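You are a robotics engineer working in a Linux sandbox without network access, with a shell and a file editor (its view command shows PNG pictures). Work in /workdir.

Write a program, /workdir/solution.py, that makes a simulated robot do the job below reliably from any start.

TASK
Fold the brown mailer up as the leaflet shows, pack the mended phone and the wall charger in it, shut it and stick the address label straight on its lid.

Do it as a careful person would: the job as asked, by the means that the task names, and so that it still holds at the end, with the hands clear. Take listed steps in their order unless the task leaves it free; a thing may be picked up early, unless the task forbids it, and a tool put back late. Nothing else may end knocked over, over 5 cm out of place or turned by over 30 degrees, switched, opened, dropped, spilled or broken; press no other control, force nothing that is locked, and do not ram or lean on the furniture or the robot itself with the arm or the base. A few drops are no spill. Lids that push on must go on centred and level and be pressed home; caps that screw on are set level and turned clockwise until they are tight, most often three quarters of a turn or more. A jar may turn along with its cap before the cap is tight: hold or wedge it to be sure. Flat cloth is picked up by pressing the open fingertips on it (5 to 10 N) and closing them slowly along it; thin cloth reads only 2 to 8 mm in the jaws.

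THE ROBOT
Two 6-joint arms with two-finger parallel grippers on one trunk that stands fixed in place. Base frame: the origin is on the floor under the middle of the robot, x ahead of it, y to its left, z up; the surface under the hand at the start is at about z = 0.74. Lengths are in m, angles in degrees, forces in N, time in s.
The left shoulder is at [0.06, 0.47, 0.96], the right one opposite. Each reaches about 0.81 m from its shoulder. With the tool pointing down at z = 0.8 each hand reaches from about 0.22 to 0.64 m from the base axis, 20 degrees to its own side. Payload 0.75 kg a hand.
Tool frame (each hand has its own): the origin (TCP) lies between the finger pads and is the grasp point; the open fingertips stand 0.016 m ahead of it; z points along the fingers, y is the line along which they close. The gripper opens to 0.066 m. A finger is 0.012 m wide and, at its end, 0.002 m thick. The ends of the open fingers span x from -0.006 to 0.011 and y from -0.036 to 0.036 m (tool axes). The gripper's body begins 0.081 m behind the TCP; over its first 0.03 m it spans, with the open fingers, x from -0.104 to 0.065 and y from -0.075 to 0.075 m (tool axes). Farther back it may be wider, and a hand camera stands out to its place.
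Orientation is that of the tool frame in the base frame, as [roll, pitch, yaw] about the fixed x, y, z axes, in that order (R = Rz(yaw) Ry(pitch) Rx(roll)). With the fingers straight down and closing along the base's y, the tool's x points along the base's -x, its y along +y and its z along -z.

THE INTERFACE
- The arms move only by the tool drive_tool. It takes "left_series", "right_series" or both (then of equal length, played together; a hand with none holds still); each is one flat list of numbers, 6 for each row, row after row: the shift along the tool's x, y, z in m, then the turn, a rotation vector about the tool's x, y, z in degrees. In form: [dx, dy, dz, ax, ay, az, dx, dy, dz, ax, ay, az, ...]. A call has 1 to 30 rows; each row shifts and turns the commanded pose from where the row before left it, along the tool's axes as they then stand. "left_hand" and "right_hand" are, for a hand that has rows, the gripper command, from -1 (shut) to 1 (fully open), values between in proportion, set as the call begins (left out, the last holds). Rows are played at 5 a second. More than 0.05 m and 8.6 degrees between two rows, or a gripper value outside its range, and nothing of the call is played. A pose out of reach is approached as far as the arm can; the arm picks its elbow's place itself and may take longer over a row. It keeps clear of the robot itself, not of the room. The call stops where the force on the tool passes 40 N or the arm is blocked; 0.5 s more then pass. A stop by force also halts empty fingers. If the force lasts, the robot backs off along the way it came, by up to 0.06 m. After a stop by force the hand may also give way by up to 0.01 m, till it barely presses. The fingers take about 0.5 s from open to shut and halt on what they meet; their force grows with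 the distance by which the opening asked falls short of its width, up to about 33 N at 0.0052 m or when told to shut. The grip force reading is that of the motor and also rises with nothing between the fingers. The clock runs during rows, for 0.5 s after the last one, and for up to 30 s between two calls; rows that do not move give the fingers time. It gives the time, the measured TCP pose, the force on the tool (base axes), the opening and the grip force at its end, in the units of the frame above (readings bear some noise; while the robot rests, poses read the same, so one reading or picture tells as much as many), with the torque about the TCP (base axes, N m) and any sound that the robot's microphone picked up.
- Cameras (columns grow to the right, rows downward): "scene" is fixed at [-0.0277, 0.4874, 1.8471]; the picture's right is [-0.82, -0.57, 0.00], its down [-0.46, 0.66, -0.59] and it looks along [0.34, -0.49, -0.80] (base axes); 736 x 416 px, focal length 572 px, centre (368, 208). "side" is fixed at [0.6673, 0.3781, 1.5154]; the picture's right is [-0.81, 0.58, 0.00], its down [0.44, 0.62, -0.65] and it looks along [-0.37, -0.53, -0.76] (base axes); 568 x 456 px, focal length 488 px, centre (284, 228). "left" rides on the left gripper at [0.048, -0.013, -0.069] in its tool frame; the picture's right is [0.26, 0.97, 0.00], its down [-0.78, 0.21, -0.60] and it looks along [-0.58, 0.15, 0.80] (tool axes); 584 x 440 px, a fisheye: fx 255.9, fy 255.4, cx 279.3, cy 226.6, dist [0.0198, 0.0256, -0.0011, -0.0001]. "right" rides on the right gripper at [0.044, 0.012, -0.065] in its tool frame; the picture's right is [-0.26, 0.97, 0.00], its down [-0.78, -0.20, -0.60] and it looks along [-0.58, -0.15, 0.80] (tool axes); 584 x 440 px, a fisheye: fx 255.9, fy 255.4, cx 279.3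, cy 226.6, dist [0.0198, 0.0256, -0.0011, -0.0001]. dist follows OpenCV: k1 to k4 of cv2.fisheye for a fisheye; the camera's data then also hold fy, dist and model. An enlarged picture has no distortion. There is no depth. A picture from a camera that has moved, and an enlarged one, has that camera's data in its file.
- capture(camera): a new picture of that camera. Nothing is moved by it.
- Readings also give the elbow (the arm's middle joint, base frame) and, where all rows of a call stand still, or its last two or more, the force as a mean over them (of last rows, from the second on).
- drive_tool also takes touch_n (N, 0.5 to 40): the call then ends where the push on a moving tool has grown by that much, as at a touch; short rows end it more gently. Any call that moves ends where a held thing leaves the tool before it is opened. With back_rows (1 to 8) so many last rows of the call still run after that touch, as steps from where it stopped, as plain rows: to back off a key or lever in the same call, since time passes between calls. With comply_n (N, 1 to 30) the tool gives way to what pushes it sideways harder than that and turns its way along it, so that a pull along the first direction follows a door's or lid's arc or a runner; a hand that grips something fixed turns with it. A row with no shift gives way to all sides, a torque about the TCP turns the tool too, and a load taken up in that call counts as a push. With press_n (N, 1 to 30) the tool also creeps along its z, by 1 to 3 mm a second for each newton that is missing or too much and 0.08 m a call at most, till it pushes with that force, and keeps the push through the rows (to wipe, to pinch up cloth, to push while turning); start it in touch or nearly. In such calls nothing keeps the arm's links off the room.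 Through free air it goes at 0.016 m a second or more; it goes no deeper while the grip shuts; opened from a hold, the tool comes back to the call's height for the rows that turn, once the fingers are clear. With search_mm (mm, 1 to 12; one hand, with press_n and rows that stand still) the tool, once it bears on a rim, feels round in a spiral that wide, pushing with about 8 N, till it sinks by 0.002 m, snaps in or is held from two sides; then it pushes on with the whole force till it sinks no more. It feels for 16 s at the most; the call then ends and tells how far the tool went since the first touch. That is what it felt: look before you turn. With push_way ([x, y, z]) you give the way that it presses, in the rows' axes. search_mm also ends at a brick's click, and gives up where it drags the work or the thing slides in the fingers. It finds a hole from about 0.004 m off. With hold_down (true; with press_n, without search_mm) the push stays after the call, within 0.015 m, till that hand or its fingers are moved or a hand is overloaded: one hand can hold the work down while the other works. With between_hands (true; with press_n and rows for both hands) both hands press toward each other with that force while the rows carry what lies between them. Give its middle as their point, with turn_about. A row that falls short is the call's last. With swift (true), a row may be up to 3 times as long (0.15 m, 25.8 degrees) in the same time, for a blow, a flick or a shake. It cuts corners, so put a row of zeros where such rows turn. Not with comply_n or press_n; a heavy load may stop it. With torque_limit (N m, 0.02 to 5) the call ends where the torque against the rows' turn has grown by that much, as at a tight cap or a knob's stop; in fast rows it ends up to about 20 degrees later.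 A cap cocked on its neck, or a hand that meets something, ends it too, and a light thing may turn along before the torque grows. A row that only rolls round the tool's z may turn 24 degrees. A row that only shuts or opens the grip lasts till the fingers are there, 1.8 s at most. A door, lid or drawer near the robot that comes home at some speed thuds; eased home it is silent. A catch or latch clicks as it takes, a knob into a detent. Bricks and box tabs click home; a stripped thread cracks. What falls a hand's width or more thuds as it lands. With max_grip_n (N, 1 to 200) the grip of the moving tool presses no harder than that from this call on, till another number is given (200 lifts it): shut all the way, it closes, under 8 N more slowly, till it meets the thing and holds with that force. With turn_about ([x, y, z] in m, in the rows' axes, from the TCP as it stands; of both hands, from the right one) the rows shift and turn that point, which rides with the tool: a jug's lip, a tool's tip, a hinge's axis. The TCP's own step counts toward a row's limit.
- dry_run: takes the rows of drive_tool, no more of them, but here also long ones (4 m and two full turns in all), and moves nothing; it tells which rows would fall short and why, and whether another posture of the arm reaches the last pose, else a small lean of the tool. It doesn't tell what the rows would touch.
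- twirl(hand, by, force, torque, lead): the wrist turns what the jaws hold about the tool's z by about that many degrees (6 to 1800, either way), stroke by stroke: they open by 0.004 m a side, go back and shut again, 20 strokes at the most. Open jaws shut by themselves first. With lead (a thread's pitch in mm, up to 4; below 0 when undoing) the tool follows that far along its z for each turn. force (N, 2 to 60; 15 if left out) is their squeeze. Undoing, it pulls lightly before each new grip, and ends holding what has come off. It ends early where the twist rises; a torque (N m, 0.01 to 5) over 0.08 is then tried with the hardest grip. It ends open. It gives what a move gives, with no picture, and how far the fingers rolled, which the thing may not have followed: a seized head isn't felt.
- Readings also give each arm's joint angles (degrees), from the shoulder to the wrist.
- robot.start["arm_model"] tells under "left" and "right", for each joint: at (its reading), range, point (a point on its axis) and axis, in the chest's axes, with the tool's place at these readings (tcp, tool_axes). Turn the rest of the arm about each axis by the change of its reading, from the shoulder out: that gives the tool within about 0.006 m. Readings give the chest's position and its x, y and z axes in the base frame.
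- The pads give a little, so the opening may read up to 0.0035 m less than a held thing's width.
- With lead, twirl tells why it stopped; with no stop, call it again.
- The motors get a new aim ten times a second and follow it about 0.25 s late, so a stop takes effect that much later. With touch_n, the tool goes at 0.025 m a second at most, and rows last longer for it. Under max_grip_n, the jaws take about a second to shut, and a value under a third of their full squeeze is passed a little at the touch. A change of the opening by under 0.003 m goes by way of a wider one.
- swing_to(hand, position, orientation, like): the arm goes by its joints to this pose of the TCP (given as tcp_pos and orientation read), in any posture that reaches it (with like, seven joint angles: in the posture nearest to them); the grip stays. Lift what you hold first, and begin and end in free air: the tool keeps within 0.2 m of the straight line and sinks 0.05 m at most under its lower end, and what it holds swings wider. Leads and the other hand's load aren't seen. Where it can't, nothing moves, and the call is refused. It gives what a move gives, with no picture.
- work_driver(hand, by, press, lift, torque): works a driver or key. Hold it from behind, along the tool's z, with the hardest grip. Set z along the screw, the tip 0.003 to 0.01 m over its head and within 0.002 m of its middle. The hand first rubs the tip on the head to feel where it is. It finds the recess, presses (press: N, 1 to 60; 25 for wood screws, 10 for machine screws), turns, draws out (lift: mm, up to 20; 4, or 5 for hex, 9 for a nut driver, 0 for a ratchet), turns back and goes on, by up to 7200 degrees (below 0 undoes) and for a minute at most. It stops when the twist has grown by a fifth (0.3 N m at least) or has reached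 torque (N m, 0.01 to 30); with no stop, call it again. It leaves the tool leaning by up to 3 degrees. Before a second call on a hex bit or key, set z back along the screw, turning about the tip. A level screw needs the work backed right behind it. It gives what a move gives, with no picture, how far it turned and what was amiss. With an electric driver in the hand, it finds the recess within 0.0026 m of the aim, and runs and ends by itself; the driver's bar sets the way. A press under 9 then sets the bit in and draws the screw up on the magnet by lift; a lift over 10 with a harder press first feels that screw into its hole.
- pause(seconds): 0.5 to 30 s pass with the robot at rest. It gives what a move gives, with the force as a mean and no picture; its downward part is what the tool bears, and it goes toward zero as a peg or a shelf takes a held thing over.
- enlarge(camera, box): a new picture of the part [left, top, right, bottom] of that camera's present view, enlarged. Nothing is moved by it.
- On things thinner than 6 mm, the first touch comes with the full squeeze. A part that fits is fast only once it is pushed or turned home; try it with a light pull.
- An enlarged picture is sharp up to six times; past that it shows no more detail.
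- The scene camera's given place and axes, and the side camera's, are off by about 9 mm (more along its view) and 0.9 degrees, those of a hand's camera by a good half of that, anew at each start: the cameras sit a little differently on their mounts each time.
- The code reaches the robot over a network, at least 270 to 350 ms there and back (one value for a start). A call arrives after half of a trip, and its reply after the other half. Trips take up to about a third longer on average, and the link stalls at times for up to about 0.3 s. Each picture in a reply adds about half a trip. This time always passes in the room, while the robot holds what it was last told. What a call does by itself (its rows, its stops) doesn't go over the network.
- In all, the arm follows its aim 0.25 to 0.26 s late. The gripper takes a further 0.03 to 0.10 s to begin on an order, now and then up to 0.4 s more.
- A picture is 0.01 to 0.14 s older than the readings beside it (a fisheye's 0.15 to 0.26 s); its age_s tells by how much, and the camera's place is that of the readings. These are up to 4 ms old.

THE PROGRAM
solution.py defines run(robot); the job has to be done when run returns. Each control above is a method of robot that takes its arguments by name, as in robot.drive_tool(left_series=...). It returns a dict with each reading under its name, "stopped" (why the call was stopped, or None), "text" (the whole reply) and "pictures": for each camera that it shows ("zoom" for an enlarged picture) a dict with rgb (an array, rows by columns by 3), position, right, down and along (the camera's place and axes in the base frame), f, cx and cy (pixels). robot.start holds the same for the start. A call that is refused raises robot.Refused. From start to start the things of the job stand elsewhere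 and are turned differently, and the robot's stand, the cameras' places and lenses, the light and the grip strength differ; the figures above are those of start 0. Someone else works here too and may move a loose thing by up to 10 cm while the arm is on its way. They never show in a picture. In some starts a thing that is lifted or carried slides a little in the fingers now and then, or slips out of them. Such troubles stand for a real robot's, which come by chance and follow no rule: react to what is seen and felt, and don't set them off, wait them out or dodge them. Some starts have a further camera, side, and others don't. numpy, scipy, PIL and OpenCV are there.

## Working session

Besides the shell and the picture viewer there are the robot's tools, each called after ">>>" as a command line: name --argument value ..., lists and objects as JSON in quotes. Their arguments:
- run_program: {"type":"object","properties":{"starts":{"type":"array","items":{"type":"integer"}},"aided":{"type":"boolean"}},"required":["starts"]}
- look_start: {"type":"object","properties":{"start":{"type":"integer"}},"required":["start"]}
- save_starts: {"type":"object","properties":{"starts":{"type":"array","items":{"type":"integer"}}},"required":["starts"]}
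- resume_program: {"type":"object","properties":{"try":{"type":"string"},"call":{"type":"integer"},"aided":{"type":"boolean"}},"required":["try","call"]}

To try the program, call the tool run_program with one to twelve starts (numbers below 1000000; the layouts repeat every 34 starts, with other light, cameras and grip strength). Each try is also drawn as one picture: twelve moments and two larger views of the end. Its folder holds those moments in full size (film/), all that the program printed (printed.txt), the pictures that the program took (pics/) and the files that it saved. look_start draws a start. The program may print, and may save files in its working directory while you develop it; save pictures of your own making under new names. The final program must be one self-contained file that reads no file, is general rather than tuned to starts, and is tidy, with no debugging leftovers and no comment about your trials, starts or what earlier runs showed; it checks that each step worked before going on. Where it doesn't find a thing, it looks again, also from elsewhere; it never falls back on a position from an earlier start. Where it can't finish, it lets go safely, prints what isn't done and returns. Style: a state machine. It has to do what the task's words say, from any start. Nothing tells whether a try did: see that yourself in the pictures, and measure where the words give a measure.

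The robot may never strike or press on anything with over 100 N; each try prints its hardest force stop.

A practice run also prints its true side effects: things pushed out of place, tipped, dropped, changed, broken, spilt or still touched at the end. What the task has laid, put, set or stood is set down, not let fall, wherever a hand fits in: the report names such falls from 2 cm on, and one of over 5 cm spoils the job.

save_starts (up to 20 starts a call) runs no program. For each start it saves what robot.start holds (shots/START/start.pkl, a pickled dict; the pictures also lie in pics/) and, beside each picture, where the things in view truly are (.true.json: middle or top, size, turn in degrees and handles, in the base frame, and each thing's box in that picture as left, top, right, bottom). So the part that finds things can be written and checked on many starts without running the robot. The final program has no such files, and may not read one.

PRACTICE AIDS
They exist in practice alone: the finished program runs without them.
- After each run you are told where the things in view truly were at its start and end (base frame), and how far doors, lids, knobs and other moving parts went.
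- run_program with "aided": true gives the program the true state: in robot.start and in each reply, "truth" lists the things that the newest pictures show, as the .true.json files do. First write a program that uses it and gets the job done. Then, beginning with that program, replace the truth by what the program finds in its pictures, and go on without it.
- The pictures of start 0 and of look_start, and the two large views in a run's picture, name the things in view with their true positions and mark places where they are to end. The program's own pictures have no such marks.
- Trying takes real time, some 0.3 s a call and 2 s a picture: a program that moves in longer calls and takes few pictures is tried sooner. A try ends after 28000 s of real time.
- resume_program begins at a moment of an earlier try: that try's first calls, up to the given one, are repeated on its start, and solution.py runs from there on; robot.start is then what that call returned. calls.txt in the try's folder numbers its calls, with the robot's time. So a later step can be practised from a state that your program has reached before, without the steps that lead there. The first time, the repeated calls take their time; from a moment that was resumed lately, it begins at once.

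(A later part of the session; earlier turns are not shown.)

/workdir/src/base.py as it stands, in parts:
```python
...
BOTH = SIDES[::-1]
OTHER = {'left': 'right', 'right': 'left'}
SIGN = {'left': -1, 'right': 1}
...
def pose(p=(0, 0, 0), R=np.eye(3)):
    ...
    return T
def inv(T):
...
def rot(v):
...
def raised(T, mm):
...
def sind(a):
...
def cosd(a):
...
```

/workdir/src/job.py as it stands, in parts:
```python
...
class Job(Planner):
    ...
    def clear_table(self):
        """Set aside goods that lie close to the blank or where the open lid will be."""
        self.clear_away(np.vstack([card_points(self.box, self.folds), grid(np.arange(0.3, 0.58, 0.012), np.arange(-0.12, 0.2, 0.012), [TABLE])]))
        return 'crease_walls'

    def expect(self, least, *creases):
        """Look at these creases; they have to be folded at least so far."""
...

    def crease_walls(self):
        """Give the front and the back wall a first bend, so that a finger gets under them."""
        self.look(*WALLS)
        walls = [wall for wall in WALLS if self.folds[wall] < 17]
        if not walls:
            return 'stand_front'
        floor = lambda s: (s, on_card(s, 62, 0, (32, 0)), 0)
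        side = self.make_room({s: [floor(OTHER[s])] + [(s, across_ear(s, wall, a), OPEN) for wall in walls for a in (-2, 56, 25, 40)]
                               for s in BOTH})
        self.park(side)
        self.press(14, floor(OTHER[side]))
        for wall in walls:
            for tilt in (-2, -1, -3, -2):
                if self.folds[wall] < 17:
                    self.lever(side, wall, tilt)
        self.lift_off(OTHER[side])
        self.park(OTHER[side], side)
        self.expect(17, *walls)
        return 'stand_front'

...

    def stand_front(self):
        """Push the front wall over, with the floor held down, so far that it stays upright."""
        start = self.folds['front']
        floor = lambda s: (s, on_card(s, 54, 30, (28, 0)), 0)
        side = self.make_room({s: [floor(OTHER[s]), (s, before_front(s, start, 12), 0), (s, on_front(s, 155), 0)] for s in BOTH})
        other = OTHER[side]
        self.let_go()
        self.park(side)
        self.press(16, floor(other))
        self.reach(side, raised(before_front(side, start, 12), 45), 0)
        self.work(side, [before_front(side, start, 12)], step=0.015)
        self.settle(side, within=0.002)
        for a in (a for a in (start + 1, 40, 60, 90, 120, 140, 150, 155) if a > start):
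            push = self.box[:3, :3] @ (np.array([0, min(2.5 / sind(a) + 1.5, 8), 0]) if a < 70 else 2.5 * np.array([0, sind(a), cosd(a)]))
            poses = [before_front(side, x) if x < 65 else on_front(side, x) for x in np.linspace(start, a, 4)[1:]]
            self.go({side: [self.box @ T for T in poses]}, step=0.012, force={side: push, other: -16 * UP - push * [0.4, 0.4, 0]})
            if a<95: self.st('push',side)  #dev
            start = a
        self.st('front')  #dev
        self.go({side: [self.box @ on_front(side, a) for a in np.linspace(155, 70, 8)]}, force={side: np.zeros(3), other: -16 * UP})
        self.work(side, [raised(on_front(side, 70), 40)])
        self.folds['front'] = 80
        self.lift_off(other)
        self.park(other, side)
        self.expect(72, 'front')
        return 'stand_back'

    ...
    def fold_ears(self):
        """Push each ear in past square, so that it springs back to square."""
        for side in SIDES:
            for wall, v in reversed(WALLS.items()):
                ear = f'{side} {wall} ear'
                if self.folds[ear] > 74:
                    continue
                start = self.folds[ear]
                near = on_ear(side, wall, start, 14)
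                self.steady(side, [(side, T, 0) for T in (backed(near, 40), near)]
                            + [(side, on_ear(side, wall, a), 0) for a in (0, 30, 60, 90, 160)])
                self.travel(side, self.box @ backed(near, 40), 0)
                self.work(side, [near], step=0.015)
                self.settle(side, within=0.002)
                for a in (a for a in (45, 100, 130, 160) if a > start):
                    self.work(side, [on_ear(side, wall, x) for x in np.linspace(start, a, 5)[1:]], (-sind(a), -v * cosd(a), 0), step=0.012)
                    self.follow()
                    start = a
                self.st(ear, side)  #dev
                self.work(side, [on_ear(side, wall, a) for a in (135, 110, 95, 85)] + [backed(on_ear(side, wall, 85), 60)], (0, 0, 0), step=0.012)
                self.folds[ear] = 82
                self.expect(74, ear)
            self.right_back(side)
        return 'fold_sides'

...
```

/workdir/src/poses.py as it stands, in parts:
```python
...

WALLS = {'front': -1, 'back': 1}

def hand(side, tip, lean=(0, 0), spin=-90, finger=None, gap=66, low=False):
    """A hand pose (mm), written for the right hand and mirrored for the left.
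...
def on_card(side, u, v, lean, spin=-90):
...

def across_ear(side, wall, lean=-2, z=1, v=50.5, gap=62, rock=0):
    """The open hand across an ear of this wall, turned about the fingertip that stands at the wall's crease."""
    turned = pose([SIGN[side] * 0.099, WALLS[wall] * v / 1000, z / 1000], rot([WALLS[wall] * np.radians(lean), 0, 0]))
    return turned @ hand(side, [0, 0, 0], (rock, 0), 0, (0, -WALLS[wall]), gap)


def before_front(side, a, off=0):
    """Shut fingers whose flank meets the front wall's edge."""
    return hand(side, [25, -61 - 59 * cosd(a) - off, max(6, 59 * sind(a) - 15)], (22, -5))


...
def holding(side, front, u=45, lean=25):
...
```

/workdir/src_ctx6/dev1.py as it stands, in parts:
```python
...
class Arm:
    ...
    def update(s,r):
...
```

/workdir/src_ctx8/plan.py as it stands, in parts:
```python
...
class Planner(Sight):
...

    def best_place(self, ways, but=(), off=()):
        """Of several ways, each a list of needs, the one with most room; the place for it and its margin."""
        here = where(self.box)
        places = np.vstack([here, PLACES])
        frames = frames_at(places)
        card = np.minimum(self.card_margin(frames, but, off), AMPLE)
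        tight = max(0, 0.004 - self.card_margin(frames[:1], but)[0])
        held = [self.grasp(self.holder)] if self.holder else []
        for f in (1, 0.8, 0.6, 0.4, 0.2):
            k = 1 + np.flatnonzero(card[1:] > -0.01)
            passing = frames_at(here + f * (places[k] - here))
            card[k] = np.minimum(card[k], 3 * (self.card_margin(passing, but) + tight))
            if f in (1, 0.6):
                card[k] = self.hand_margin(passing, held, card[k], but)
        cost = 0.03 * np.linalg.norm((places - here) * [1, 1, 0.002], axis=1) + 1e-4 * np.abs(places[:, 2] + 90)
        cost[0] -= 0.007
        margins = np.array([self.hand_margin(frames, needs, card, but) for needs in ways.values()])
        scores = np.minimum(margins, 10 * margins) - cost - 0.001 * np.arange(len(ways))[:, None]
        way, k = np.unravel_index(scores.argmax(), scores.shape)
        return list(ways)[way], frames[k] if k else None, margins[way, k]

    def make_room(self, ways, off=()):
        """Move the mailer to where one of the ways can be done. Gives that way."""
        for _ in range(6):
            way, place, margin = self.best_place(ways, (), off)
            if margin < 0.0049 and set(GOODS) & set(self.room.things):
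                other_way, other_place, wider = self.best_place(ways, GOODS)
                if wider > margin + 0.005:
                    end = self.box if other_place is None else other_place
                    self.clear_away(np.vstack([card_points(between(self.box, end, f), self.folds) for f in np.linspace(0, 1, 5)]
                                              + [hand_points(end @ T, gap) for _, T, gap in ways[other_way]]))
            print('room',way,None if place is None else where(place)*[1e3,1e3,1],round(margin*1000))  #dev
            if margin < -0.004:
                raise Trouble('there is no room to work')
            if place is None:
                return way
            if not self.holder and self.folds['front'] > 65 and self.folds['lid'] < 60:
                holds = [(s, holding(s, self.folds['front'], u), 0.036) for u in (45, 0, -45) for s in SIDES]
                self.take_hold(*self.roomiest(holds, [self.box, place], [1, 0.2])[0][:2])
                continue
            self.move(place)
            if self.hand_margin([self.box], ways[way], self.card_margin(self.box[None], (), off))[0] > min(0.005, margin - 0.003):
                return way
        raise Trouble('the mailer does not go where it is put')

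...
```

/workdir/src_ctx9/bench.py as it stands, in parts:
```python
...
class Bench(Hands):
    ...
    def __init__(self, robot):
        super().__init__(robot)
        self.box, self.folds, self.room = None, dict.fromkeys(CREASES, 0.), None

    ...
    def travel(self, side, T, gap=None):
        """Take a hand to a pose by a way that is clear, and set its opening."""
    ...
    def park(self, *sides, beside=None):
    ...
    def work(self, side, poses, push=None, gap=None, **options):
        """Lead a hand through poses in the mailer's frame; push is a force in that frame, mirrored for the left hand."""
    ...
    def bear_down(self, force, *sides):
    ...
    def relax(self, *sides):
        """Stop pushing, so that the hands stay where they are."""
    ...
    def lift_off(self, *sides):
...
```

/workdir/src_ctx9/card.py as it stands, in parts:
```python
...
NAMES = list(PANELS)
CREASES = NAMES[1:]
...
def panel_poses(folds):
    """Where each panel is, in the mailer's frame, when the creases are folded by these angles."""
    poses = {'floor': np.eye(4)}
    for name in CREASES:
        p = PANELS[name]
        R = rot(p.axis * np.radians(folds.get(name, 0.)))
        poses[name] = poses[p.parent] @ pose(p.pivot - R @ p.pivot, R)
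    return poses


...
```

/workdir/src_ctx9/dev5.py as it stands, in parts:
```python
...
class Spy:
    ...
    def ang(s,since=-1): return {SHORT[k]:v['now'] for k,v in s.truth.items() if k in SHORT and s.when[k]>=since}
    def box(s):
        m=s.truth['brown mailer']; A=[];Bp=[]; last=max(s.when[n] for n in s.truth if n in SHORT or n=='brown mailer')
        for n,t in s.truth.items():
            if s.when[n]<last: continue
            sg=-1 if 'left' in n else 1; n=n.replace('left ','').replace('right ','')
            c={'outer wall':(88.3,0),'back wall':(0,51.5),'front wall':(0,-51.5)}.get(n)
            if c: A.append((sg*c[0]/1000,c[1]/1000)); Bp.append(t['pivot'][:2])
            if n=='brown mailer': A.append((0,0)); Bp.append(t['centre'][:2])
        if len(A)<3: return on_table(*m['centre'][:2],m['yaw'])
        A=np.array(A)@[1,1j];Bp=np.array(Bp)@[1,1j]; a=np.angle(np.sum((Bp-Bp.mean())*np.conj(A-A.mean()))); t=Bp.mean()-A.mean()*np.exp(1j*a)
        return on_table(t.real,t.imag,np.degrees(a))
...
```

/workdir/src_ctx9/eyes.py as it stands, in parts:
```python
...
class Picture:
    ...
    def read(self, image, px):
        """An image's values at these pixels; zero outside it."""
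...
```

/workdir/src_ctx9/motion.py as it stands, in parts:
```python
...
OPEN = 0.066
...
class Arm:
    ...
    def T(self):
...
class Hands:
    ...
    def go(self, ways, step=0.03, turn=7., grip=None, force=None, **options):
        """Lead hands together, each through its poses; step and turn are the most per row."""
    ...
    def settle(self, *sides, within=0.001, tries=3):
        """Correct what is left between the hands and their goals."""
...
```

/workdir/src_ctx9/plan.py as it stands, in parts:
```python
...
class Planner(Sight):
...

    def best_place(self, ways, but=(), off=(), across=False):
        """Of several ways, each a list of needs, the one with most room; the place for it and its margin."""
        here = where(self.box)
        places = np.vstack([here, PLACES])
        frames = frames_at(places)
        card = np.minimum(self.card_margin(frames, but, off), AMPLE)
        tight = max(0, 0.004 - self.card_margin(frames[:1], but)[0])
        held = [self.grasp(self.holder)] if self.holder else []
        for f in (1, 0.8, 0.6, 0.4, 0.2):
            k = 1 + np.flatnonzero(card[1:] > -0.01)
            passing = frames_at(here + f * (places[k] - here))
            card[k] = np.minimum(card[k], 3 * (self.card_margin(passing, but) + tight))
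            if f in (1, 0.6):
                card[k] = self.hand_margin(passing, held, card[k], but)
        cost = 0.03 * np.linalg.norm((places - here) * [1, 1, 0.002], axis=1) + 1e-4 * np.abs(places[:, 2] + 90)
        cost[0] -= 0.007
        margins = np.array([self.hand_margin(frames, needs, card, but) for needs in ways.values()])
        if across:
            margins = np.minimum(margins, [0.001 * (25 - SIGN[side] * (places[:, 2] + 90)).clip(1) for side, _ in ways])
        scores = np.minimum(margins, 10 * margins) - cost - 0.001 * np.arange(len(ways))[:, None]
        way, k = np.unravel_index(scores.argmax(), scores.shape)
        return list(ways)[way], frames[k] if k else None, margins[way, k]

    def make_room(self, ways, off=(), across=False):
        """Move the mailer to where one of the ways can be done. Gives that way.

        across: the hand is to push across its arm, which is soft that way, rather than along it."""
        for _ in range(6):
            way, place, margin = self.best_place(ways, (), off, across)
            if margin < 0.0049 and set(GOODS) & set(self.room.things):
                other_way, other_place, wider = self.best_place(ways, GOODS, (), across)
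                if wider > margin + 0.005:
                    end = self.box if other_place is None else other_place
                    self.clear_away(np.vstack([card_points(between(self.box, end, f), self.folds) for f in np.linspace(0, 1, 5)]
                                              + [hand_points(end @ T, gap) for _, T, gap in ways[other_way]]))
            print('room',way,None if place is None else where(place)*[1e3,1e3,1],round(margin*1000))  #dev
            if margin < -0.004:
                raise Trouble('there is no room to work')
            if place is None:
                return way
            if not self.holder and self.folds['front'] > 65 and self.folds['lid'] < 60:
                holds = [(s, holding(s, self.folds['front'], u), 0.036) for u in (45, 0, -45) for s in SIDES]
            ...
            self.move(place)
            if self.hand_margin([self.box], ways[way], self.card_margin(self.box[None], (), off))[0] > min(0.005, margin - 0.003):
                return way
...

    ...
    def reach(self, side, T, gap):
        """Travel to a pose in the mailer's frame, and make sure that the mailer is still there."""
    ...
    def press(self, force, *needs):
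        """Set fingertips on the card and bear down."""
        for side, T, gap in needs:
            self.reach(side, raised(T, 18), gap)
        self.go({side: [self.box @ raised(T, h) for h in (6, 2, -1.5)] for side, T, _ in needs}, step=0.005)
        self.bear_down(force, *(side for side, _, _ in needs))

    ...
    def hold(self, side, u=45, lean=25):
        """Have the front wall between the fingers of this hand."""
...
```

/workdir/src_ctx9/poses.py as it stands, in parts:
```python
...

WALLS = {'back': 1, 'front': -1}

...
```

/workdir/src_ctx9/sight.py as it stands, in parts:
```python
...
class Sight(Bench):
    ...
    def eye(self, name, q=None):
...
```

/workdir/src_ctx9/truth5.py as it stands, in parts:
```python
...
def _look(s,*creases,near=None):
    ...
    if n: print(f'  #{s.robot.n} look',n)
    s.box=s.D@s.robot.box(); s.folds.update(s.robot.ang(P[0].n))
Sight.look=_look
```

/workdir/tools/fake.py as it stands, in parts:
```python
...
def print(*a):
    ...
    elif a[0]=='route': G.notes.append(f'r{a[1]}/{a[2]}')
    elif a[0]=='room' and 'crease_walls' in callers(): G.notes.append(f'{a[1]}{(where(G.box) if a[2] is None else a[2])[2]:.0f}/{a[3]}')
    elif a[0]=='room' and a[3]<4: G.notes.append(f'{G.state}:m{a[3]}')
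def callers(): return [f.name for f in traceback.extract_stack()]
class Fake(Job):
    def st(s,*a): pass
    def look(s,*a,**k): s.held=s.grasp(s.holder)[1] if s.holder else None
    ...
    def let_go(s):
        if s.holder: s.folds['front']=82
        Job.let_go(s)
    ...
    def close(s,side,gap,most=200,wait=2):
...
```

```bash
cd /workdir; export OMP_NUM_THREADS=1; python3 - <<'P'
p='src/job.py'; s=open(p).read()
a=s.index("    def crease_walls(self"); b=s.index("    def stand_front(self")
s=s[:a]+'''    def crease_front(self):
        """Give the front wall a first bend, so that a finger can push it up."""
        self.look('front')
        if self.folds['front'] > 16:
            return 'stand_front'
        floor = lambda s: (s, on_card(s, 62, -5, (32, 0)), 0)
        side = self.make_room({s: [floor(OTHER[s])] + [(s, across_ear(s, a, rock=rock), OPEN) for a, rock in ((-2, 0), (56, 0), (26, 22), (0, 22))]
                               for s in BOTH})
        self.park(side)
        self.press(14, floor(OTHER[side]))
        for lean in (-2, -1, -3, -2):
            self.lever(side, lean)
            self.look('front')
            if self.folds['front'] > 16:
                break
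        self.lift_off(OTHER[side])
        self.park(OTHER[side], side)
        self.expect(16, 'front')
        return 'stand_front'

    def lever(self, side, lean):
        """Grip a front ear by its edges, with one fingertip in the slit beside it, and turn it about the front crease."""
        arm, at = self.arm[side], lambda *args, **more: across_ear(side, *args, **more)
        self.travel(side, self.box @ at(lean, 18 + 59 * sind(self.folds['front'])), 0.062)
        self.work(side, [at(lean, 10)], step=0.006)
        self.settle(side)
        self.look(near=side)
        self.work(side, [at(lean, 4)])
        self.settle(side)
        self.work(side, [at(lean)], step=0.003)
        try:
            self.bear_down(14, side)
            self.st('landed', side)  #dev
            if self.close(side, 0.042, 21, wait=7) > 0.0545:
                self.st('squeezed', side)  #dev
                self.close(side, 0.042, 26, wait=5)
            self.st('squeezed', side)  #dev
            for angles, force in (((4, 10), 15), ((16, 22, 28), 15), ((34, 40, 46, 52, 57), 15), ((48, 40, 32, 26), 3)):
                if 0.0495 < arm.gap < 0.0545:
                    self.work(side, [at(a, 1, 53.5, arm.gap * 1000) for a in angles], (0, 0, -force), sliding=True)
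                    self.st('turned', side)  #dev
                    lean = angles[-1]
            self.folds['front'] = 22 * (lean == 26)
        finally:
            self.rock_out(side)

    def rock_out(self, side):
        """Open the fingers and rock the one that is wedged in the slit out of it."""
        arm = self.arm[side]
        _, (_, v, lean), _, _ = (inv(self.box) @ arm.T)[:, 1:]
        lean = np.degrees(np.arcsin(-v))
        v = -(inv(self.box) @ arm.T)[1, 3] * 1000 - arm.gap * 500 * cosd(lean)
        self.work(side, [across_ear(side, lean, 1.5, v, 58)], (0, 0, 0), 0.058, wait=1, sliding=True)
        self.work(side, [across_ear(side, lean, z, v, 58, rock) for z, rock in ((2, 8), (4, 22), (6, 0), (7, 15))], (0, 0, 3), sliding=True)
        self.st('rocked', side)  #dev
        self.work(side, [across_ear(side, lean, 25, v - 10, 58)], (0, 0, 0), step=0.008, sliding=True)

    def crease_back(self):
        """With the back wall held flat, tip the floor up by the front wall."""
        wall = lambda s: (s, on_card(s, 45, 95, (28, 8)), 0)
        needs = lambda s: [wall(OTHER[s])] + [(s, tipping(holding(s, 90), a), 0.036) for a in (0, 40, 84)]
        side = self.make_room({s: needs(s) for s in BOTH})
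        other = OTHER[side]
        self.hold(side)
        self.make_room({side: needs(side)})
        grasp = self.grasp(side)[1]
        self.press(12, wall(other))
        self.work(side, [tipping(grasp, a) for a in range(4, 85, 8)], (0, 0, 0), step=0.016)
        self.st('tipped')  #dev
        self.work(side, [tipping(grasp, a) for a in (70, 55, 40)], step=0.016)
        self.relax(other)
        self.go({other: self.box @ hand(other, [120, 60, 110], (28, 0)), side: self.box @ tipping(grasp, 20)}, step=0.02)
        self.work(side, [tipping(grasp, a) for a in (10, 0)], step=0.016)
        self.folds['back'] = 30
        self.park(other)
        self.expect(21, 'back')
        self.let_go()
        return 'stand_front'

'''+s[b:]
s=s.replace("return 'crease_walls'","return 'crease_front'")
s=s.replace("""        _, (_, v, lean), _, _ = (inv(self.box) @ arm.T)[:, 1:]
        lean = np.degrees(np.arcsin(-v))
        v = -(inv(self.box) @ arm.T)[1, 3] * 1000 - arm.gap * 500 * cosd(lean)
""","""        T = inv(self.box) @ arm.T
        lean = np.degrees(np.arcsin(-T[1, 2]))
        v = -T[1, 3] * 1000 - arm.gap * 500 * cosd(lean)
""")
s=s.replace("""        start = self.folds['front']
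        floor = lambda s: (s, on_card(s, 54, 30""","""        start = self.folds['front']
        if start < 14:
            return 'crease_front'
        if start > 72:
            return 'stand_back' if self.folds['back'] > 20 else 'crease_back'
        floor = lambda s: (s, on_card(s, 54, 30""")
s=s.replace("""        self.expect(72, 'front')
        return 'stand_back'""","""        self.expect(72, 'front')
        return 'stand_front'""")
open(p,'w').write(s)
p='src/poses.py'; s=open(p).read()
a=s.index('def across_ear'); b=s.index('def before_front')
s=s[:a]+'''def across_ear(side, lean, z=1, v=51.3, gap=62, rock=0):
    """The open hand across a front ear, turned about the fingertip that stands v before the floor's middle."""
    turned = pose([SIGN[side] * 0.098, -v / 1000, z / 1000], rot([-np.radians(lean), 0, 0]))
    return turned @ hand(side, [0, 0, 0], (rock, 0), 0, (0, 1), gap)


def tipping(grasp, a):
    """The hand that holds the front wall upright, with the floor tipped up about the back crease."""
    return pose([0, 0.103 * (1 - cosd(a)), 0.103 * sind(a)]) @ grasp


'''+s[b:]
s=s.replace("WALLS = {'front': -1, 'back': 1}","WALLS = {'back': 1, 'front': -1}")
open(p,'w').write(s)
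p='src/job.py'; s=open(p).read()
s=s.replace("reversed(WALLS.items())","WALLS.items()")
open(p,'w').write(s)
p='src/run5.py'; s=open(p).read()
s=s.replace("crease_walls","crease_front crease_back"); open(p,'w').write(s)
# floor tilt
p='src/card.py'; s=open(p).read()
s=s.replace("""    poses = {'floor': np.eye(4)}
""","""    heel, R = np.array([0, 0.0515, 0]), rot([-np.radians(folds.get('floor', 0.)), 0, 0])
    poses = {'floor': pose(heel - R @ heel, R)}
""").replace('''when the creases are folded by these angles."""''','''when the creases are folded by these angles.

    The floor's angle is that by which it is tipped up about the back crease."""''')
open(p,'w').write(s)
p='src/bench.py'; s=open(p).read()
s=s.replace("dict.fromkeys(CREASES, 0.)","dict.fromkeys(NAMES, 0.)"); open(p,'w').write(s)
p='src/plan.py'; s=open(p).read()
s=s.replace("""            self.reach(side, raised(T, 18), gap)
        self.go({side: [self.box @ raised(T, h) for h in (6, 2, -1.5)] for side, T, _ in needs}, step=0.005)
""","""            self.reach(side, raised(T, 18 + 1000 * max(0, 0.0515 - T[1, 3]) * sind(self.folds['floor'])), gap)
        self.go({side: [self.box @ raised(T, h) for h in (6, 2, -1.5)] for side, T, _ in needs}, step=0.005)
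        self.folds['floor'] = 0
""")
a=s.index("    def best_place"); 
s=s.replace("def best_place(self, ways, but=(), off=(), across=False)","def best_place(self, ways, but=(), off=())")
s=s.replace("""        if across:
            margins = np.minimum(margins, [0.001 * (25 - SIGN[side] * (places[:, 2] + 90)).clip(1) for side, _ in ways])
""","").replace("def make_room(self, ways, off=(), across=False)","def make_room(self, ways, off=())")
s=s.replace('''Gives that way.

        across: the hand is to push across its arm, which is soft that way, rather than along it."""''','''Gives that way."""''')
s=s.replace("(), off, across)","(), off)").replace("GOODS, (), across)","GOODS)")
open(p,'w').write(s)
p='src/dev5.py'; s=open(p).read()
s=s.replace("if c: A.append((sg*c[0]/1000,c[1]/1000))","if c: A.append((sg*c[0]/1000,(51.5-(51.5-c[1])*cosd(m['tilt']))/1000))").replace("A.append((0,0));","A.append((0,.0515*(1-cosd(m['tilt']))));")
open(p,'w').write(s)
p='src/truth5.py'; s=open(p).read()
s=s.replace("s.folds.update(s.robot.ang(P[0].n))","s.folds.update(s.robot.ang(P[0].n)); t=s.robot.truth['brown mailer']['tilt']; s.folds['floor']=t*(t>4)\n    if t>45 and not s.holder: raise SystemExit")
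open(p,'w').write(s)
p='tools/fake.py'; s=open(p).read()
s=s.replace("'crease_walls' in callers()","'crease_front' in callers()").replace("if s.holder: s.folds['front']=82","if s.holder: s.folds['front']=50 if 'crease_back'==callers()[-3] else 82")
open(p,'w').write(s)
P
sh mk.sh truth fold_wings; END=fold_ears HM=.008 python3 tools/fake.py 0 3 1 20 12
```

```text
0 239s cpu11 ['right-90/16'] {}
3 221s cpu8 ['left-110/6'] {}
1 243s cpu12 ['right-75/11', 'aside phone'] {}
20 218s cpu7 ['right-90/16'] {}
12 238s cpu10 ['right-85/16'] {}
```

>>> run_program --starts '[12,3,20,1]' --aided true

```text
start 12: the program ran to its end; ended at 508 s after 362 calls; force stops 0; side effects: none; picture: runs/079_start12/film.png
truly, at the start (base frame, m): brown mailer middle [0.332, -0.066, 0.741], turned -85.0 degrees; mended phone middle [0.288, -0.341, 0.748], turned -37.0 degrees; brown mailer inside top [0.336, -0.066, 0.743], turned -85.0 degrees; wall charger middle [0.555, -0.262, 0.749], turned -54.0 degrees; address label middle [0.515, 0.187, 0.815], turned -56.0 degrees; brown mailer left outer wall middle [0.321, 0.051, 0.741], turned to -0.0 degrees (shut 90.0, open 0.0); brown mailer left wall top middle [0.318, 0.084, 0.741], turned to -0.0 degrees (shut 90.0, open 0.0); brown mailer left back ear middle [0.401, 0.048, 0.741], turned to 0.0 degrees (shut 90.0, open 0.0); brown mailer left inner wall middle [0.315, 0.116, 0.741], turned to -0.0 degrees (shut 90.0, open 0.0); brown mailer left front ear middle [0.243, 0.034, 0.741], turned to -0.0 degrees (shut 90.0, open 0.0); brown mailer left lid wing middle [0.483, 0.046, 0.741], turned to 0.0 degrees (shut 90.0, open 0.0); brown mailer back wall middle [0.412, -0.059, 0.741], turned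 to -0.0 degrees (shut 90.0, open 0.0); brown mailer front wall middle [0.251, -0.073, 0.741], turned to 0.0 degrees (shut 90.0, open 0.0); brown mailer right inner wall middle [0.348, -0.248, 0.741], turned to -0.0 degrees (shut 90.0, open 0.0); brown mailer right wall top middle [0.345, -0.217, 0.741], turned to -0.0 degrees (shut 90.0, open 0.0); brown mailer right outer wall middle [0.342, -0.184, 0.741], turned to -0.0 degrees (shut 90.0, open 0.0)
truly, at the end (base frame, m): brown mailer middle [0.308, -0.099, 0.741], turned -72.0 degrees; mended phone middle [0.288, -0.341, 0.748], turned -37.0 degrees; brown mailer inside top [0.311, -0.098, 0.743], turned -72.0 degrees; wall charger middle [0.555, -0.262, 0.749], turned -54.0 degrees; address label middle [0.515, 0.187, 0.815], turned -56.0 degrees; brown mailer left lid wing middle [0.344, 0.016, 0.849], turned to -0.7 degrees (shut 90.0, open 0.0); brown mailer right front ear middle [0.28, -0.22, 0.768], turned to -19.7 degrees (shut 90.0, open 0.0); brown mailer left back ear middle [0.326, 0.019, 0.77], turned to 7.4 degrees (shut 90.0, open 0.0); brown mailer left inner wall middle [0.252, 0.075, 0.742], turned to 0.3 degrees (shut 90.0, open 0.0); brown mailer right inner wall middle [0.363, -0.273, 0.743], turned to 0.4 degrees (shut 90.0, open 0.0); brown mailer right lid wing middle [0.404, -0.172, 0.849], turned to 0.2 degrees (shut 90.0, open 0.0); brown mailer right wall top middle [0.354, -0.243, 0.742], turned to -0.4 degrees (shut 90.0, open 0.0); brown mailer left wall top middle [0.261, 0.044, 0.742], turned to 1.1 degrees (shut 90.0, open 0.0); brown mailer right outer wall middle [0.344, -0.212, 0.742], turned to 0.9 degrees (shut 90.0, open 0.0); brown mailer left outer wall middle [0.271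, 0.013, 0.742], turned to 0.1 degrees (shut 90.0, open 0.0); brown mailer tuck flap middle [0.387, -0.074, 0.923], turned to -1.0 degrees (shut 90.0, open 0.0)
truly, parts that move: brown mailer left outer wall turns from 90 (shut) to 0 (open) degrees: -0 at the start, -2.7 to 2.4 on the way, 0.1 at the end; brown mailer left wall top turns from 90 (shut) to 0 (open) degrees: -0 at the start, -0 to 1.9 on the way, 1.1 at the end; brown mailer left back ear turns from 90 (shut) to 0 (open) degrees: 0 at the start, -24.2 to 22.7 on the way, 7.4 at the end; brown mailer left inner wall turns from 90 (shut) to 0 (open) degrees: -0 at the start, -0 to 0.3 on the way, 0.3 at the end; brown mailer left front ear turns from 90 (shut) to 0 (open) degrees: -0 at the start, -40.6 to 0.4 on the way, -19.7 at the end; brown mailer left lid wing turns from 90 (shut) to 0 (open) degrees: 0 at the start, -3.9 to 7.6 on the way, -0.7 at the end; brown mailer back wall turns from 90 (shut) to 0 (open) degrees: -0 at the start, -0 to 148.1 on the way, 80.2 at the end; brown mailer front wall turns from 90 (shut) to 0 (open) degrees: 0 at the start, 0 to 150.7 on the way, 81.4 at the end

start 3: the program ran to its end; ended at 647 s after 455 calls; force stops 0; side effects: none; picture: runs/079_start3/film.png
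truly, at the start (base frame, m): brown mailer middle [0.228, 0.034, 0.741], turned -93.0 degrees; mended phone middle [0.292, -0.219, 0.748], turned -177.0 degrees; brown mailer inside top [0.232, 0.034, 0.743], turned -93.0 degrees; wall charger middle [0.46, -0.187, 0.749], turned -36.0 degrees; address label middle [0.344, 0.391, 0.815], turned -109.0 degrees; brown mailer left back ear middle [0.313, 0.138, 0.741], turned to 0.0 degrees (shut 90.0, open 0.0); brown mailer left lid wing middle [0.394, 0.125, 0.741], turned to 0.0 degrees (shut 90.0, open 0.0); brown mailer back wall middle [0.309, 0.03, 0.741], turned to -0.0 degrees (shut 90.0, open 0.0); brown mailer left outer wall middle [0.234, 0.152, 0.741], turned to -0.0 degrees (shut 90.0, open 0.0); brown mailer left wall top middle [0.236, 0.185, 0.741], turned to -0.0 degrees (shut 90.0, open 0.0); brown mailer right back ear middle [0.303, -0.077, 0.741], turned to 0.0 degrees (shut 90.0, open 0.0); brown mailer lid middle [0.389, 0.027, 0.741], turned to -0.0 degrees (shut 90.0, open 0.0); brown mailer right lid wing middle [0.384, -0.072, 0.741], turned to 0.0 degrees (shut 90.0, open 0.0); brown mailer left inner wall middle [0.237, 0.217, 0.741], turned to -0.0 degrees (shut 90.0, open 0.0); brown mailer right outer wall middle [0.223, -0.084, 0.741], turned to -0.0 degrees (shut 90.0, open 0.0); brown mailer right wall top middle [0.221, -0.116, 0.741], turned to -0.0 degrees (shut 90.0, open 0.0)
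truly, at the end (base frame, m): brown mailer middle [0.35, -0.007, 0.741], turned -87.0 degrees; mended phone middle [0.556, -0.203, 0.748], turned 60.0 degrees; brown mailer inside top [0.354, -0.007, 0.743], turned -87.0 degrees; wall charger middle [0.46, -0.187, 0.749], turned -36.0 degrees; address label middle [0.344, 0.391, 0.815], turned -109.0 degrees; brown mailer left inner wall middle [0.341, 0.175, 0.743], turned to 0.7 degrees (shut 90.0, open 0.0); brown mailer left lid wing middle [0.412, 0.094, 0.849], turned to -0.5 degrees (shut 90.0, open 0.0); brown mailer right inner wall middle [0.36, -0.19, 0.743], turned to -0.1 degrees (shut 90.0, open 0.0); brown mailer right front ear middle [0.293, -0.117, 0.768], turned to -19.2 degrees (shut 90.0, open 0.0); brown mailer right lid wing middle [0.422, -0.102, 0.849], turned to -0.0 degrees (shut 90.0, open 0.0); brown mailer left wall top middle [0.342, 0.143, 0.742], turned to 0.7 degrees (shut 90.0, open 0.0); brown mailer left front ear middle [0.282, 0.095, 0.768], turned to -19.6 degrees (shut 90.0, open 0.0); brown mailer right wall top middle [0.358, -0.158, 0.742], turned to 0.4 degrees (shut 90.0, open 0.0); brown mailer left outer wall middle [0.344, 0.11, 0.742], turned to 0.2 degrees (shut 90.0, open 0.0); brown mailer right outer wall middle [0.357, -0.125, 0.742], turned to 0.6 degrees (shut 90.0, open 0.0); brown mailer left back ear middle [0.4, 0.103, 0.769], turned to 3.5 degrees (shut 90.0, open 0.0)
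truly, parts that move: brown mailer left back ear turns from 90 (shut) to 0 (open) degrees: 0 at the start, -24.5 to 20.3 on the way, 3.5 at the end; brown mailer left lid wing turns from 90 (shut) to 0 (open) degrees: 0 at the start, -0.5 to 3.8 on the way, -0.5 at the end; brown mailer back wall turns from 90 (shut) to 0 (open) degrees: -0 at the start, -0 to 148.1 on the way, 79.6 at the end; brown mailer left outer wall turns from 90 (shut) to 0 (open) degrees: -0 at the start, -1.4 to 2.6 on the way, 0.2 at the end; brown mailer left wall top turns from 90 (shut) to 0 (open) degrees: -0 at the start, -1.3 to 1 on the way, 0.7 at the end; brown mailer right back ear turns from 90 (shut) to 0 (open) degrees: 0 at the start, -24.5 to 1.4 on the way, -10.4 at the end; brown mailer lid turns from 90 (shut) to 0 (open) degrees: -0 at the start, -0 to 21.7 on the way, 5.3 at the end; brown mailer right lid wing turns from 90 (shut) to 0 (open) degrees: 0 at the start, 0 to 1.1 on the way, -0 at the end

start 20: the program ran to its end; ended at 279 s after 196 calls; force stops 0; side effects: none; picture: runs/079_start20/film.png
truly, at the start (base frame, m): brown mailer middle [0.328, -0.099, 0.741], turned -87.0 degrees; mended phone middle [0.372, -0.411, 0.748], turned -74.0 degrees; brown mailer inside top [0.332, -0.098, 0.743], turned -87.0 degrees; wall charger middle [0.603, -0.334, 0.749], turned -174.0 degrees; address label middle [0.509, 0.166, 0.815], turned -91.0 degrees; brown mailer right inner wall middle [0.337, -0.281, 0.741], turned to -0.0 degrees (shut 90.0, open 0.0); brown mailer right wall top middle [0.335, -0.249, 0.741], turned to -0.0 degrees (shut 90.0, open 0.0); brown mailer right outer wall middle [0.334, -0.216, 0.741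], turned to -0.0 degrees (shut 90.0, open 0.0); brown mailer right back ear middle [0.413, -0.202, 0.741], turned to 0.0 degrees (shut 90.0, open 0.0); brown mailer right front ear middle [0.254, -0.209, 0.741], turned to -0.0 degrees (shut 90.0, open 0.0); brown mailer left outer wall middle [0.323, 0.019, 0.741], turned to -0.0 degrees (shut 90.0, open 0.0); brown mailer right lid wing middle [0.493, -0.19, 0.741], turned to 0.0 degrees (shut 90.0, open 0.0); brown mailer left wall top middle [0.322, 0.052, 0.741], turned to -0.0 degrees (shut 90.0, open 0.0); brown mailer left front ear middle [0.244, 0.005, 0.741], turned to -0.0 degrees (shut 90.0, open 0.0); brown mailer left inner wall middle [0.32, 0.084, 0.741], turned to -0.0 degrees (shut 90.0, open 0.0); brown mailer left back ear middle [0.403, 0.012, 0.741], turned to 0.0 degrees (shut 90.0, open 0.0)
truly, at the end (base frame, m): brown mailer middle [0.403, -0.081, 0.742], turned -88.0 degrees; mended phone middle [0.372, -0.411, 0.748], turned -74.0 degrees; brown mailer inside top [0.407, -0.081, 0.743], turned -88.0 degrees; wall charger middle [0.603, -0.334, 0.749], turned -174.0 degrees; address label middle [0.509, 0.166, 0.815], turned -91.0 degrees; brown mailer right front ear middle [0.33, -0.191, 0.752], turned to 0.9 degrees (shut 90.0, open 0.0); brown mailer right inner wall middle [0.41, -0.263, 0.742], turned to 0.8 degrees (shut 90.0, open 0.0); brown mailer left inner wall middle [0.397, 0.102, 0.742], turned to -0.0 degrees (shut 90.0, open 0.0); brown mailer right wall top middle [0.409, -0.231, 0.742], turned to 0.7 degrees (shut 90.0, open 0.0); brown mailer left front ear middle [0.322, 0.024, 0.752], turned to 0.5 degrees (shut 90.0, open 0.0); brown mailer left wall top middle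 [0.398, 0.07, 0.742], turned to 0.3 degrees (shut 90.0, open 0.0); brown mailer right outer wall middle [0.407, -0.199, 0.742], turned to 0.0 degrees (shut 90.0, open 0.0); black plug middle [0.311, 0.272, 0.746], turned 180.0 degrees; brown mailer left outer wall middle [0.399, 0.037, 0.742], turned to 0.0 degrees (shut 90.0, open 0.0); white plug middle [0.366, 0.307, 0.744], turned 180.0 degrees; brown mailer front wall middle [0.325, -0.083, 0.752], turned to 21.2 degrees (shut 90.0, open 0.0)
truly, parts that move: brown mailer right inner wall turns from 90 (shut) to 0 (open) degrees: -0 at the start, -0 to 1 on the way, 0.8 at the end; brown mailer right wall top turns from 90 (shut) to 0 (open) degrees: -0 at the start, -0 to 1.4 on the way, 0.7 at the end; brown mailer right outer wall turns from 90 (shut) to 0 (open) degrees: -0 at the start, -2.6 to 0.3 on the way, 0 at the end; brown mailer right back ear turns from 90 (shut) to 0 (open) degrees: 0 at the start, 0 to 0.1 on the way, 0.1 at the end; brown mailer right front ear turns from 90 (shut) to 0 (open) degrees: -0 at the start, -4.7 to 1.3 on the way, 0.9 at the end; brown mailer left outer wall turns from 90 (shut) to 0 (open) degrees: -0 at the start, -0 to 0.8 on the way, 0 at the end; brown mailer right lid wing turns from 90 (shut) to 0 (open) degrees: 0 at the start, 0 to 0.1 on the way, 0.1 at the end; brown mailer left wall top turns from 90 (shut) to 0 (open) degrees: -0 at the start, -0 to 0.3 on the way, 0.3 at the end

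start 1: the program ran to its end; ended at 263 s after 177 calls; force stops 1, the hardest at 40 N; side effects: none; picture: runs/079_start1/film.png
truly, at the start (base frame, m): brown mailer middle [0.284, -0.06, 0.741], turned -121.0 degrees; mended phone middle [0.5, -0.343, 0.748], turned -34.0 degrees; brown mailer inside top [0.287, -0.062, 0.743], turned -121.0 degrees; wall charger middle [0.548, -0.237, 0.749], turned 43.0 degrees; address label middle [0.437, 0.163, 0.815], turned -104.0 degrees; brown mailer left outer wall middle [0.344, 0.042, 0.741], turned to 0.0 degrees (shut 90.0, open 0.0); brown mailer left wall top middle [0.361, 0.07, 0.741], turned to -0.0 degrees (shut 90.0, open 0.0); brown mailer left back ear middle [0.407, -0.008, 0.741], turned to 0.0 degrees (shut 90.0, open 0.0); brown mailer left inner wall middle [0.378, 0.097, 0.741], turned to -0.0 degrees (shut 90.0, open 0.0); brown mailer left front ear middle [0.271, 0.073, 0.741], turned to -0.0 degrees (shut 90.0, open 0.0); label feeder middle [0.482, 0.152, 0.777], turned -104.0 degrees; brown mailer back wall middle [0.353, -0.101, 0.741], turned to 0.0 degrees (shut 90.0, open 0.0); brown mailer front wall middle [0.215, -0.018, 0.741], turned to -0.0 degrees (shut 90.0, open 0.0); brown mailer left lid wing middle [0.472, -0.058, 0.741], turned to 0.0 degrees (shut 90.0, open 0.0); brown mailer lid middle [0.422, -0.142, 0.741], turned to -0.0 degrees (shut 90.0, open 0.0); brown mailer right lid wing middle [0.371, -0.227, 0.741], turned to 0.0 degrees (shut 90.0, open 0.0)
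truly, at the end (base frame, m): brown mailer middle [0.355, -0.131, 0.742], turned -70.0 degrees; mended phone middle [0.594, -0.365, 0.748], turned -151.0 degrees; brown mailer inside top [0.359, -0.129, 0.743], turned -70.0 degrees; wall charger middle [0.548, -0.237, 0.749], turned 43.0 degrees; address label middle [0.437, 0.163, 0.815], turned -104.0 degrees; brown mailer left inner wall middle [0.291, 0.04, 0.742], turned to 0.0 degrees (shut 90.0, open 0.0); brown mailer right front ear middle [0.321, -0.258, 0.754], turned to -1.0 degrees (shut 90.0, open 0.0); brown mailer left wall top middle [0.302, 0.01, 0.742], turned to 0.3 degrees (shut 90.0, open 0.0); brown mailer left outer wall middle [0.314, -0.02, 0.742], turned to 0.0 degrees (shut 90.0, open 0.0); brown mailer right inner wall middle [0.419, -0.302, 0.742], turned to -0.0 degrees (shut 90.0, open 0.0); brown mailer right wall top middle [0.408, -0.272, 0.742], turned to 0.3 degrees (shut 90.0, open 0.0); brown mailer left back ear middle [0.392, -0.002, 0.742], turned to 0.1 degrees (shut 90.0, open 0.0); brown mailer right outer wall middle [0.396, -0.241, 0.742], turned to -0.0 degrees (shut 90.0, open 0.0); brown mailer left front ear middle [0.246, -0.057, 0.754], turned to 0.1 degrees (shut 90.0, open 0.0); label feeder middle [0.482, 0.153, 0.777], turned -104.0 degrees; brown mailer left lid wing middle [0.471, 0.018, 0.742], turned to 0.1 degrees (shut 90.0, open 0.0)
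truly, parts that move: brown mailer left outer wall turns from 90 (shut) to 0 (open) degrees: 0 at the start, 0 to 0 on the way, 0 at the end; brown mailer left wall top turns from 90 (shut) to 0 (open) degrees: -0 at the start, -0 to 0.3 on the way, 0.3 at the end; brown mailer left back ear turns from 90 (shut) to 0 (open) degrees: 0 at the start, 0 to 0.1 on the way, 0.1 at the end; brown mailer left inner wall turns from 90 (shut) to 0 (open) degrees: -0 at the start, -0 to 0.1 on the way, 0 at the end; brown mailer left front ear turns from 90 (shut) to 0 (open) degrees: -0 at the start, -0 to 0.1 on the way, 0.1 at the end; brown mailer back wall turns from 90 (shut) to 0 (open) degrees: 0 at the start, 0 to 0.2 on the way, 0 at the end; brown mailer front wall turns from 90 (shut) to 0 (open) degrees: -0 at the start, -0 to 57.8 on the way, 27.2 at the end; brown mailer left lid wing turns from 90 (shut) to 0 (open) degrees: 0 at the start, 0 to 0.1 on the way, 0.1 at the end
```

```bash
cd /workdir; for k in 12 3 20 1; do grep -v "^  #.* look box([-0-9,]*) $\|turned\|landed\|^room.* 16$" runs/079_start$k/out.txt | cut -c1-150 | tail -n +4 | head -90; done
```

```text
== #62 t93 crease_front
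 #109 squeezed r 99,-80,0 e(1,2,1) g55.6/17 
 #110 squeezed r 99,-81,-1 e(1,1,-0) g51.6/25 
 #116 rocked r 98,-78,21 e(-0,2,2) g59.0/1 box(-0,1,0,t2) Louter=2 front=21 Router=-2 Rfear=1
  #121 look Router=-0
== #128 t188 stand_front
  #144 look box(-1,4,-2) Louter=-0
 #171 push r 32,-108,8 e(7,8,1) g0.0/26 box(0,4,3) 
 #172 push r 32,-99,24 e(7,8,1) g0.0/26 box(0,5,3) front=39
 #173 push r 31,-85,37 e(6,6,1) g0.0/26 box(0,5,3) front=58
 #174 push r 30,-59,47 e(5,4,1) g0.0/26 box(0,5,3) front=85
 #178 front l -56,31,1 e(-2,1,-1) g0.0/26 r 25,-15,26 e(0,-2,2) g0.0/26 box(0,5,3) Lfear=-22 front=145 Rfear=-22
  #187 look box(1,5,3) Lfear=-8 front=79 Rfear=-8
== #187 t259 stand_front
== #187 t259 crease_back
room right None 12
  #197 look box(-2,-8,1) front=89
 #201 tipped l -45,97,2 e(-0,2,-1) g0.0/26 r 46,37,134 e(1,-4,-2) g2.0/33 box(2,4,2,t78) back=77 front=14
  #209 look back=32 front=89
  #216 look box(6,-9,-0,t30) front=53
== #216 t300 stand_front
  #220 look box(-0,0,0,t30) 
 #229 push r 27,-93,35 e(2,2,2) g0.0/26 front=58
 #230 push r 27,-82,40 e(2,8,4) g0.0/26 front=69
 #231 push r 27,-61,45 e(2,2,-1) g0.0/26 front=91
 #235 front l -56,30,1 e(-2,-1,-1) g0.0/26 r 27,-16,24 e(2,-3,0) g0.0/26 Lfear=-38 front=150 Rfear=-38
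  #244 look Lfear=-20 front=81 Rfear=-20
== #244 t338 stand_front
== #244 t338 stand_back
  #254 look box(-0,-7,1) front=89
room left [ 300. -100.  -70.] 10
  #261 look box(2,1,0) back=29
  #268 look box(-0,2,-0) front=81
 #280 back l -1,-8,38 e(9,-13,20) g0.0/26 r 160,-0,4 e(0,-0,1) g59.9/0 box(-0,-2,1) Lbear=-24 back=148 lid=4 Rbear=-24
  #289 look box(-0,-2,1) Lbear=-10 back=80 Rbear=-10
== #289 t402 fold_ears
  #299 look box(-1,-5,1) front=89 lid=2
  #305 look box(-1,-2,1) back=77
 #313 Lbear l -79,59,26 e(-14,28,-6) g0.0/26 box(1,1,-2,t1) Louter=-3 Lbear=22 Lwing=8 back=102
  #317 look box(-7,-5,2) Louter=0 Lbear=5 Lwing=0 back=80
  !! [('fold_ears', 1675), ('expect', 1512)] 
fold_ears: the left back ear stands at 5 degrees
  #326 look front=81
== #326 t456 fold_ears
  #336 look back=77 front=90
 #349 Lbear l -77,60,25 e(-14,27,-7) g0.0/26 Lbear=22 Lwing=-4 back=100
  #353 look box(-6,-4,3) Lbear=7 Lwing=-1 back=80
  !! [('fold_ears', 1675), ('expect', 1512)] 
fold_ears: the left back ear stands at 7 degrees
  #362 look front=81
== #362 t506 end {'Louter': 0, 'Ltop': 1, 'Lbear': 7, 'Linner': 0, 'Lfear': -20, 'Lwing': -1, 'back': 80, 'front': 81, 'Rinner': 0, 'Rtop': 0, 'Router
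== #58 t98 crease_front
room left [ 325.  100. -105.] 6
 #111 squeezed l -98,-80,1 e(0,2,1) g54.5/17 
 #113 rocked l -97,-79,7 e(1,2,2) g58.4/0 
 #129 squeezed l -98,-80,1 e(0,2,1) g53.8/18 
 #132 rocked l -97,-81,14 e(1,4,2) g58.3/0 
 #148 squeezed l -98,-84,0 e(0,-1,1) g51.6/19 box(-0,-2,1) 
 #154 rocked l -95,-80,23 e(3,1,3) g58.6/0 Lfear=0 front=22
== #166 t252 stand_front
 #215 push l -31,-110,9 e(-6,5,1) g0.0/25 box(-0,2,-2) 
 #216 push l -31,-101,24 e(-6,5,1) g0.0/25 box(-0,3,-2) front=40
 #217 push l -31,-86,37 e(-6,4,1) g0.0/25 box(-0,3,-2) front=59
 #218 push l -30,-61,46 e(-5,2,-0) g0.0/24 box(-0,3,-2) front=86
 #222 front l -28,-16,25 e(-3,-3,1) g0.0/25 r 56,32,2 e(2,2,-0) g0.0/26 box(-0,4,-2) Lfear=-28 Rfear=-28 front=147
  #232 look box(-1,3,-2) Lfear=-11 Rfear=-11 front=81
== #232 t335 stand_front
== #232 t335 crease_back
  #244 look box(-0,-7,0) front=90
 #248 tipped l -46,36,133 e(-1,-5,-2) g2.0/33 r 44,91,2 e(-1,-4,-0) g0.0/26 box(-1,2,-1,t79) back=78 front=14
  #257 look box(-2,0,-0) back=32 front=89
  #265 look box(-6,-9,2,t31) front=54
== #265 t381 stand_front
  #270 look box(-0,0,-0,t31) 
  #276 look Lfear=-8 Rfear=-8
 #278 push l -27,-90,36 e(-2,5,3) g0.0/26 front=60
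 #279 push l -27,-82,40 e(-2,9,4) g0.0/25 front=70
 #280 push l -27,-62,45 e(-2,1,-1) g0.0/26 front=90
 #284 front l -28,-16,24 e(-3,-3,1) g0.0/25 r 55,32,2 e(1,1,-0) g0.0/26 Lfear=-39 Rfear=-39 front=150
  #294 look Lfear=-20 Rfear=-20 front=81
== #294 t422 stand_front
== #294 t422 stand_back
  #306 look box(1,-7,-0) back=30 front=89
  #321 look box(-10,-14,-4,t26) front=76
  #325 look box(-0,1,-1,t23) 
 #333 back l -160,0,4 e(0,0,1) g59.8/0 r 6,-12,38 e(-4,-17,20) g0.0/26 Lbear=-24 back=148 Rbear=-24 lid=11 front=72
  #343 look box(-1,-3,-1) Lbear=-10 back=81 Rbear=-10 lid=8
== #343 t494 fold_ears
  #355 look box(0,-9,0) back=78 front=89
  #370 look front=81
  #382 look back=76 front=90
  #390 look box(-2,-1,-0) front=81
aside phone [   0.6   -0.2 -120. ] 0.10670665326917281 0.00800000262260437
== #413 t587 fold_ears
  #425 look box(-2,0,-0,t1) front=89
 #440 Lbear l -83,59,31 e(-20,25,-1) g0.0/26 Lbear=20 Lwing=4 back=99
  #445 look box(-3,-4,1) Lbear=4 Lwing=-0 back=81
  !! [('fold_ears', 1675), ('expect', 1512)] 
fold_ears: the left back ear stands at 4 degrees
  #455 look box(2,-2,1) lid=5 front=81
== #455 t644 end {'Lbear': 4, 'Lwing': 0, 'back': 80, 'Louter': 0, 'Ltop': 1, 'Rbear': -10, 'lid': 5, 'Rwing': 0, 'Linner': 1, 'Router': 1, 'Rtop': 0,
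== #66 t101 crease_front
 #111 squeezed r 99,-81,0 e(1,1,0) g51.4/19 
  #112 STOP stopped in row 2 (right hand): the held thing left the tool; the commanded pose is now the
 #116 rocked r 95,-82,14 e(-3,3,3) g57.6/0 box(2,-1,-1) 
 #136 squeezed r 96,-81,-1 e(-2,1,-1) g52.1/18 
 #142 rocked r 94,-77,24 e(-4,3,5) g57.5/0 Router=0 Rfear=1 front=21
== #154 t224 stand_front
  !! [('stand_front', 1601), ('make_room', 1264), ('move', 1335)] box(1,3,-3) 
stand_front: something is in the way of the left hand
== #175 t250 stand_front
  !! [('stand_front', 1608), ('settle', 392)] 
stand_front: something is in the way of the left hand
== #196 t277 end {'Rinner': 1, 'Rtop': 1, 'Router': 0, 'Rbear': 0, 'Rfear': 1, 'Louter': 0, 'Rwing': 0, 'Ltop': 0, 'Lfear': 0, 'Linner': 0, 'Lbear': 1
== #56 t93 crease_front
room right [ 337.5 -120.   -75. ] 14
 #113 squeezed r 98,-81,1 e(0,2,1) g55.0/19 
 #114 squeezed r 98,-81,1 e(0,1,1) g53.4/22 
  #117 STOP stopped in row 5 (right hand): the force on the tool passed its limit at 40 N (the reading
 #120 rocked r 96,-68,36 e(-2,0,5) g58.2/0 
  !! [('crease_front', 1525), ('lever', 1553), ('work', 1039)] 
crease_front: stopped in row 5 (right hand): the force on the tool passed its limit at 40 N (the readings are from after the stop); the commanded pose
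== #130 t199 crease_front
== #134 t199 stand_front
aside phone [   0.6   -0.4 -150. ] 0.08242689871528275 0.006386445597323064
== #154 t235 stand_front
  !! [('stand_front', 1601), ('make_room', 1264), ('move', 1335)] box(-6,16,-10) front=27
stand_front: something is in the way of the left hand
== #177 t261 end {'Louter': 0, 'Ltop': 0, 'Lbear': 0, 'Linner': 0, 'Lfear': 0, 'back': 0, 'front': 27, 'Lwing': 0, 'lid': 0, 'Rwing': 0, 'Rbear': 0, '
```

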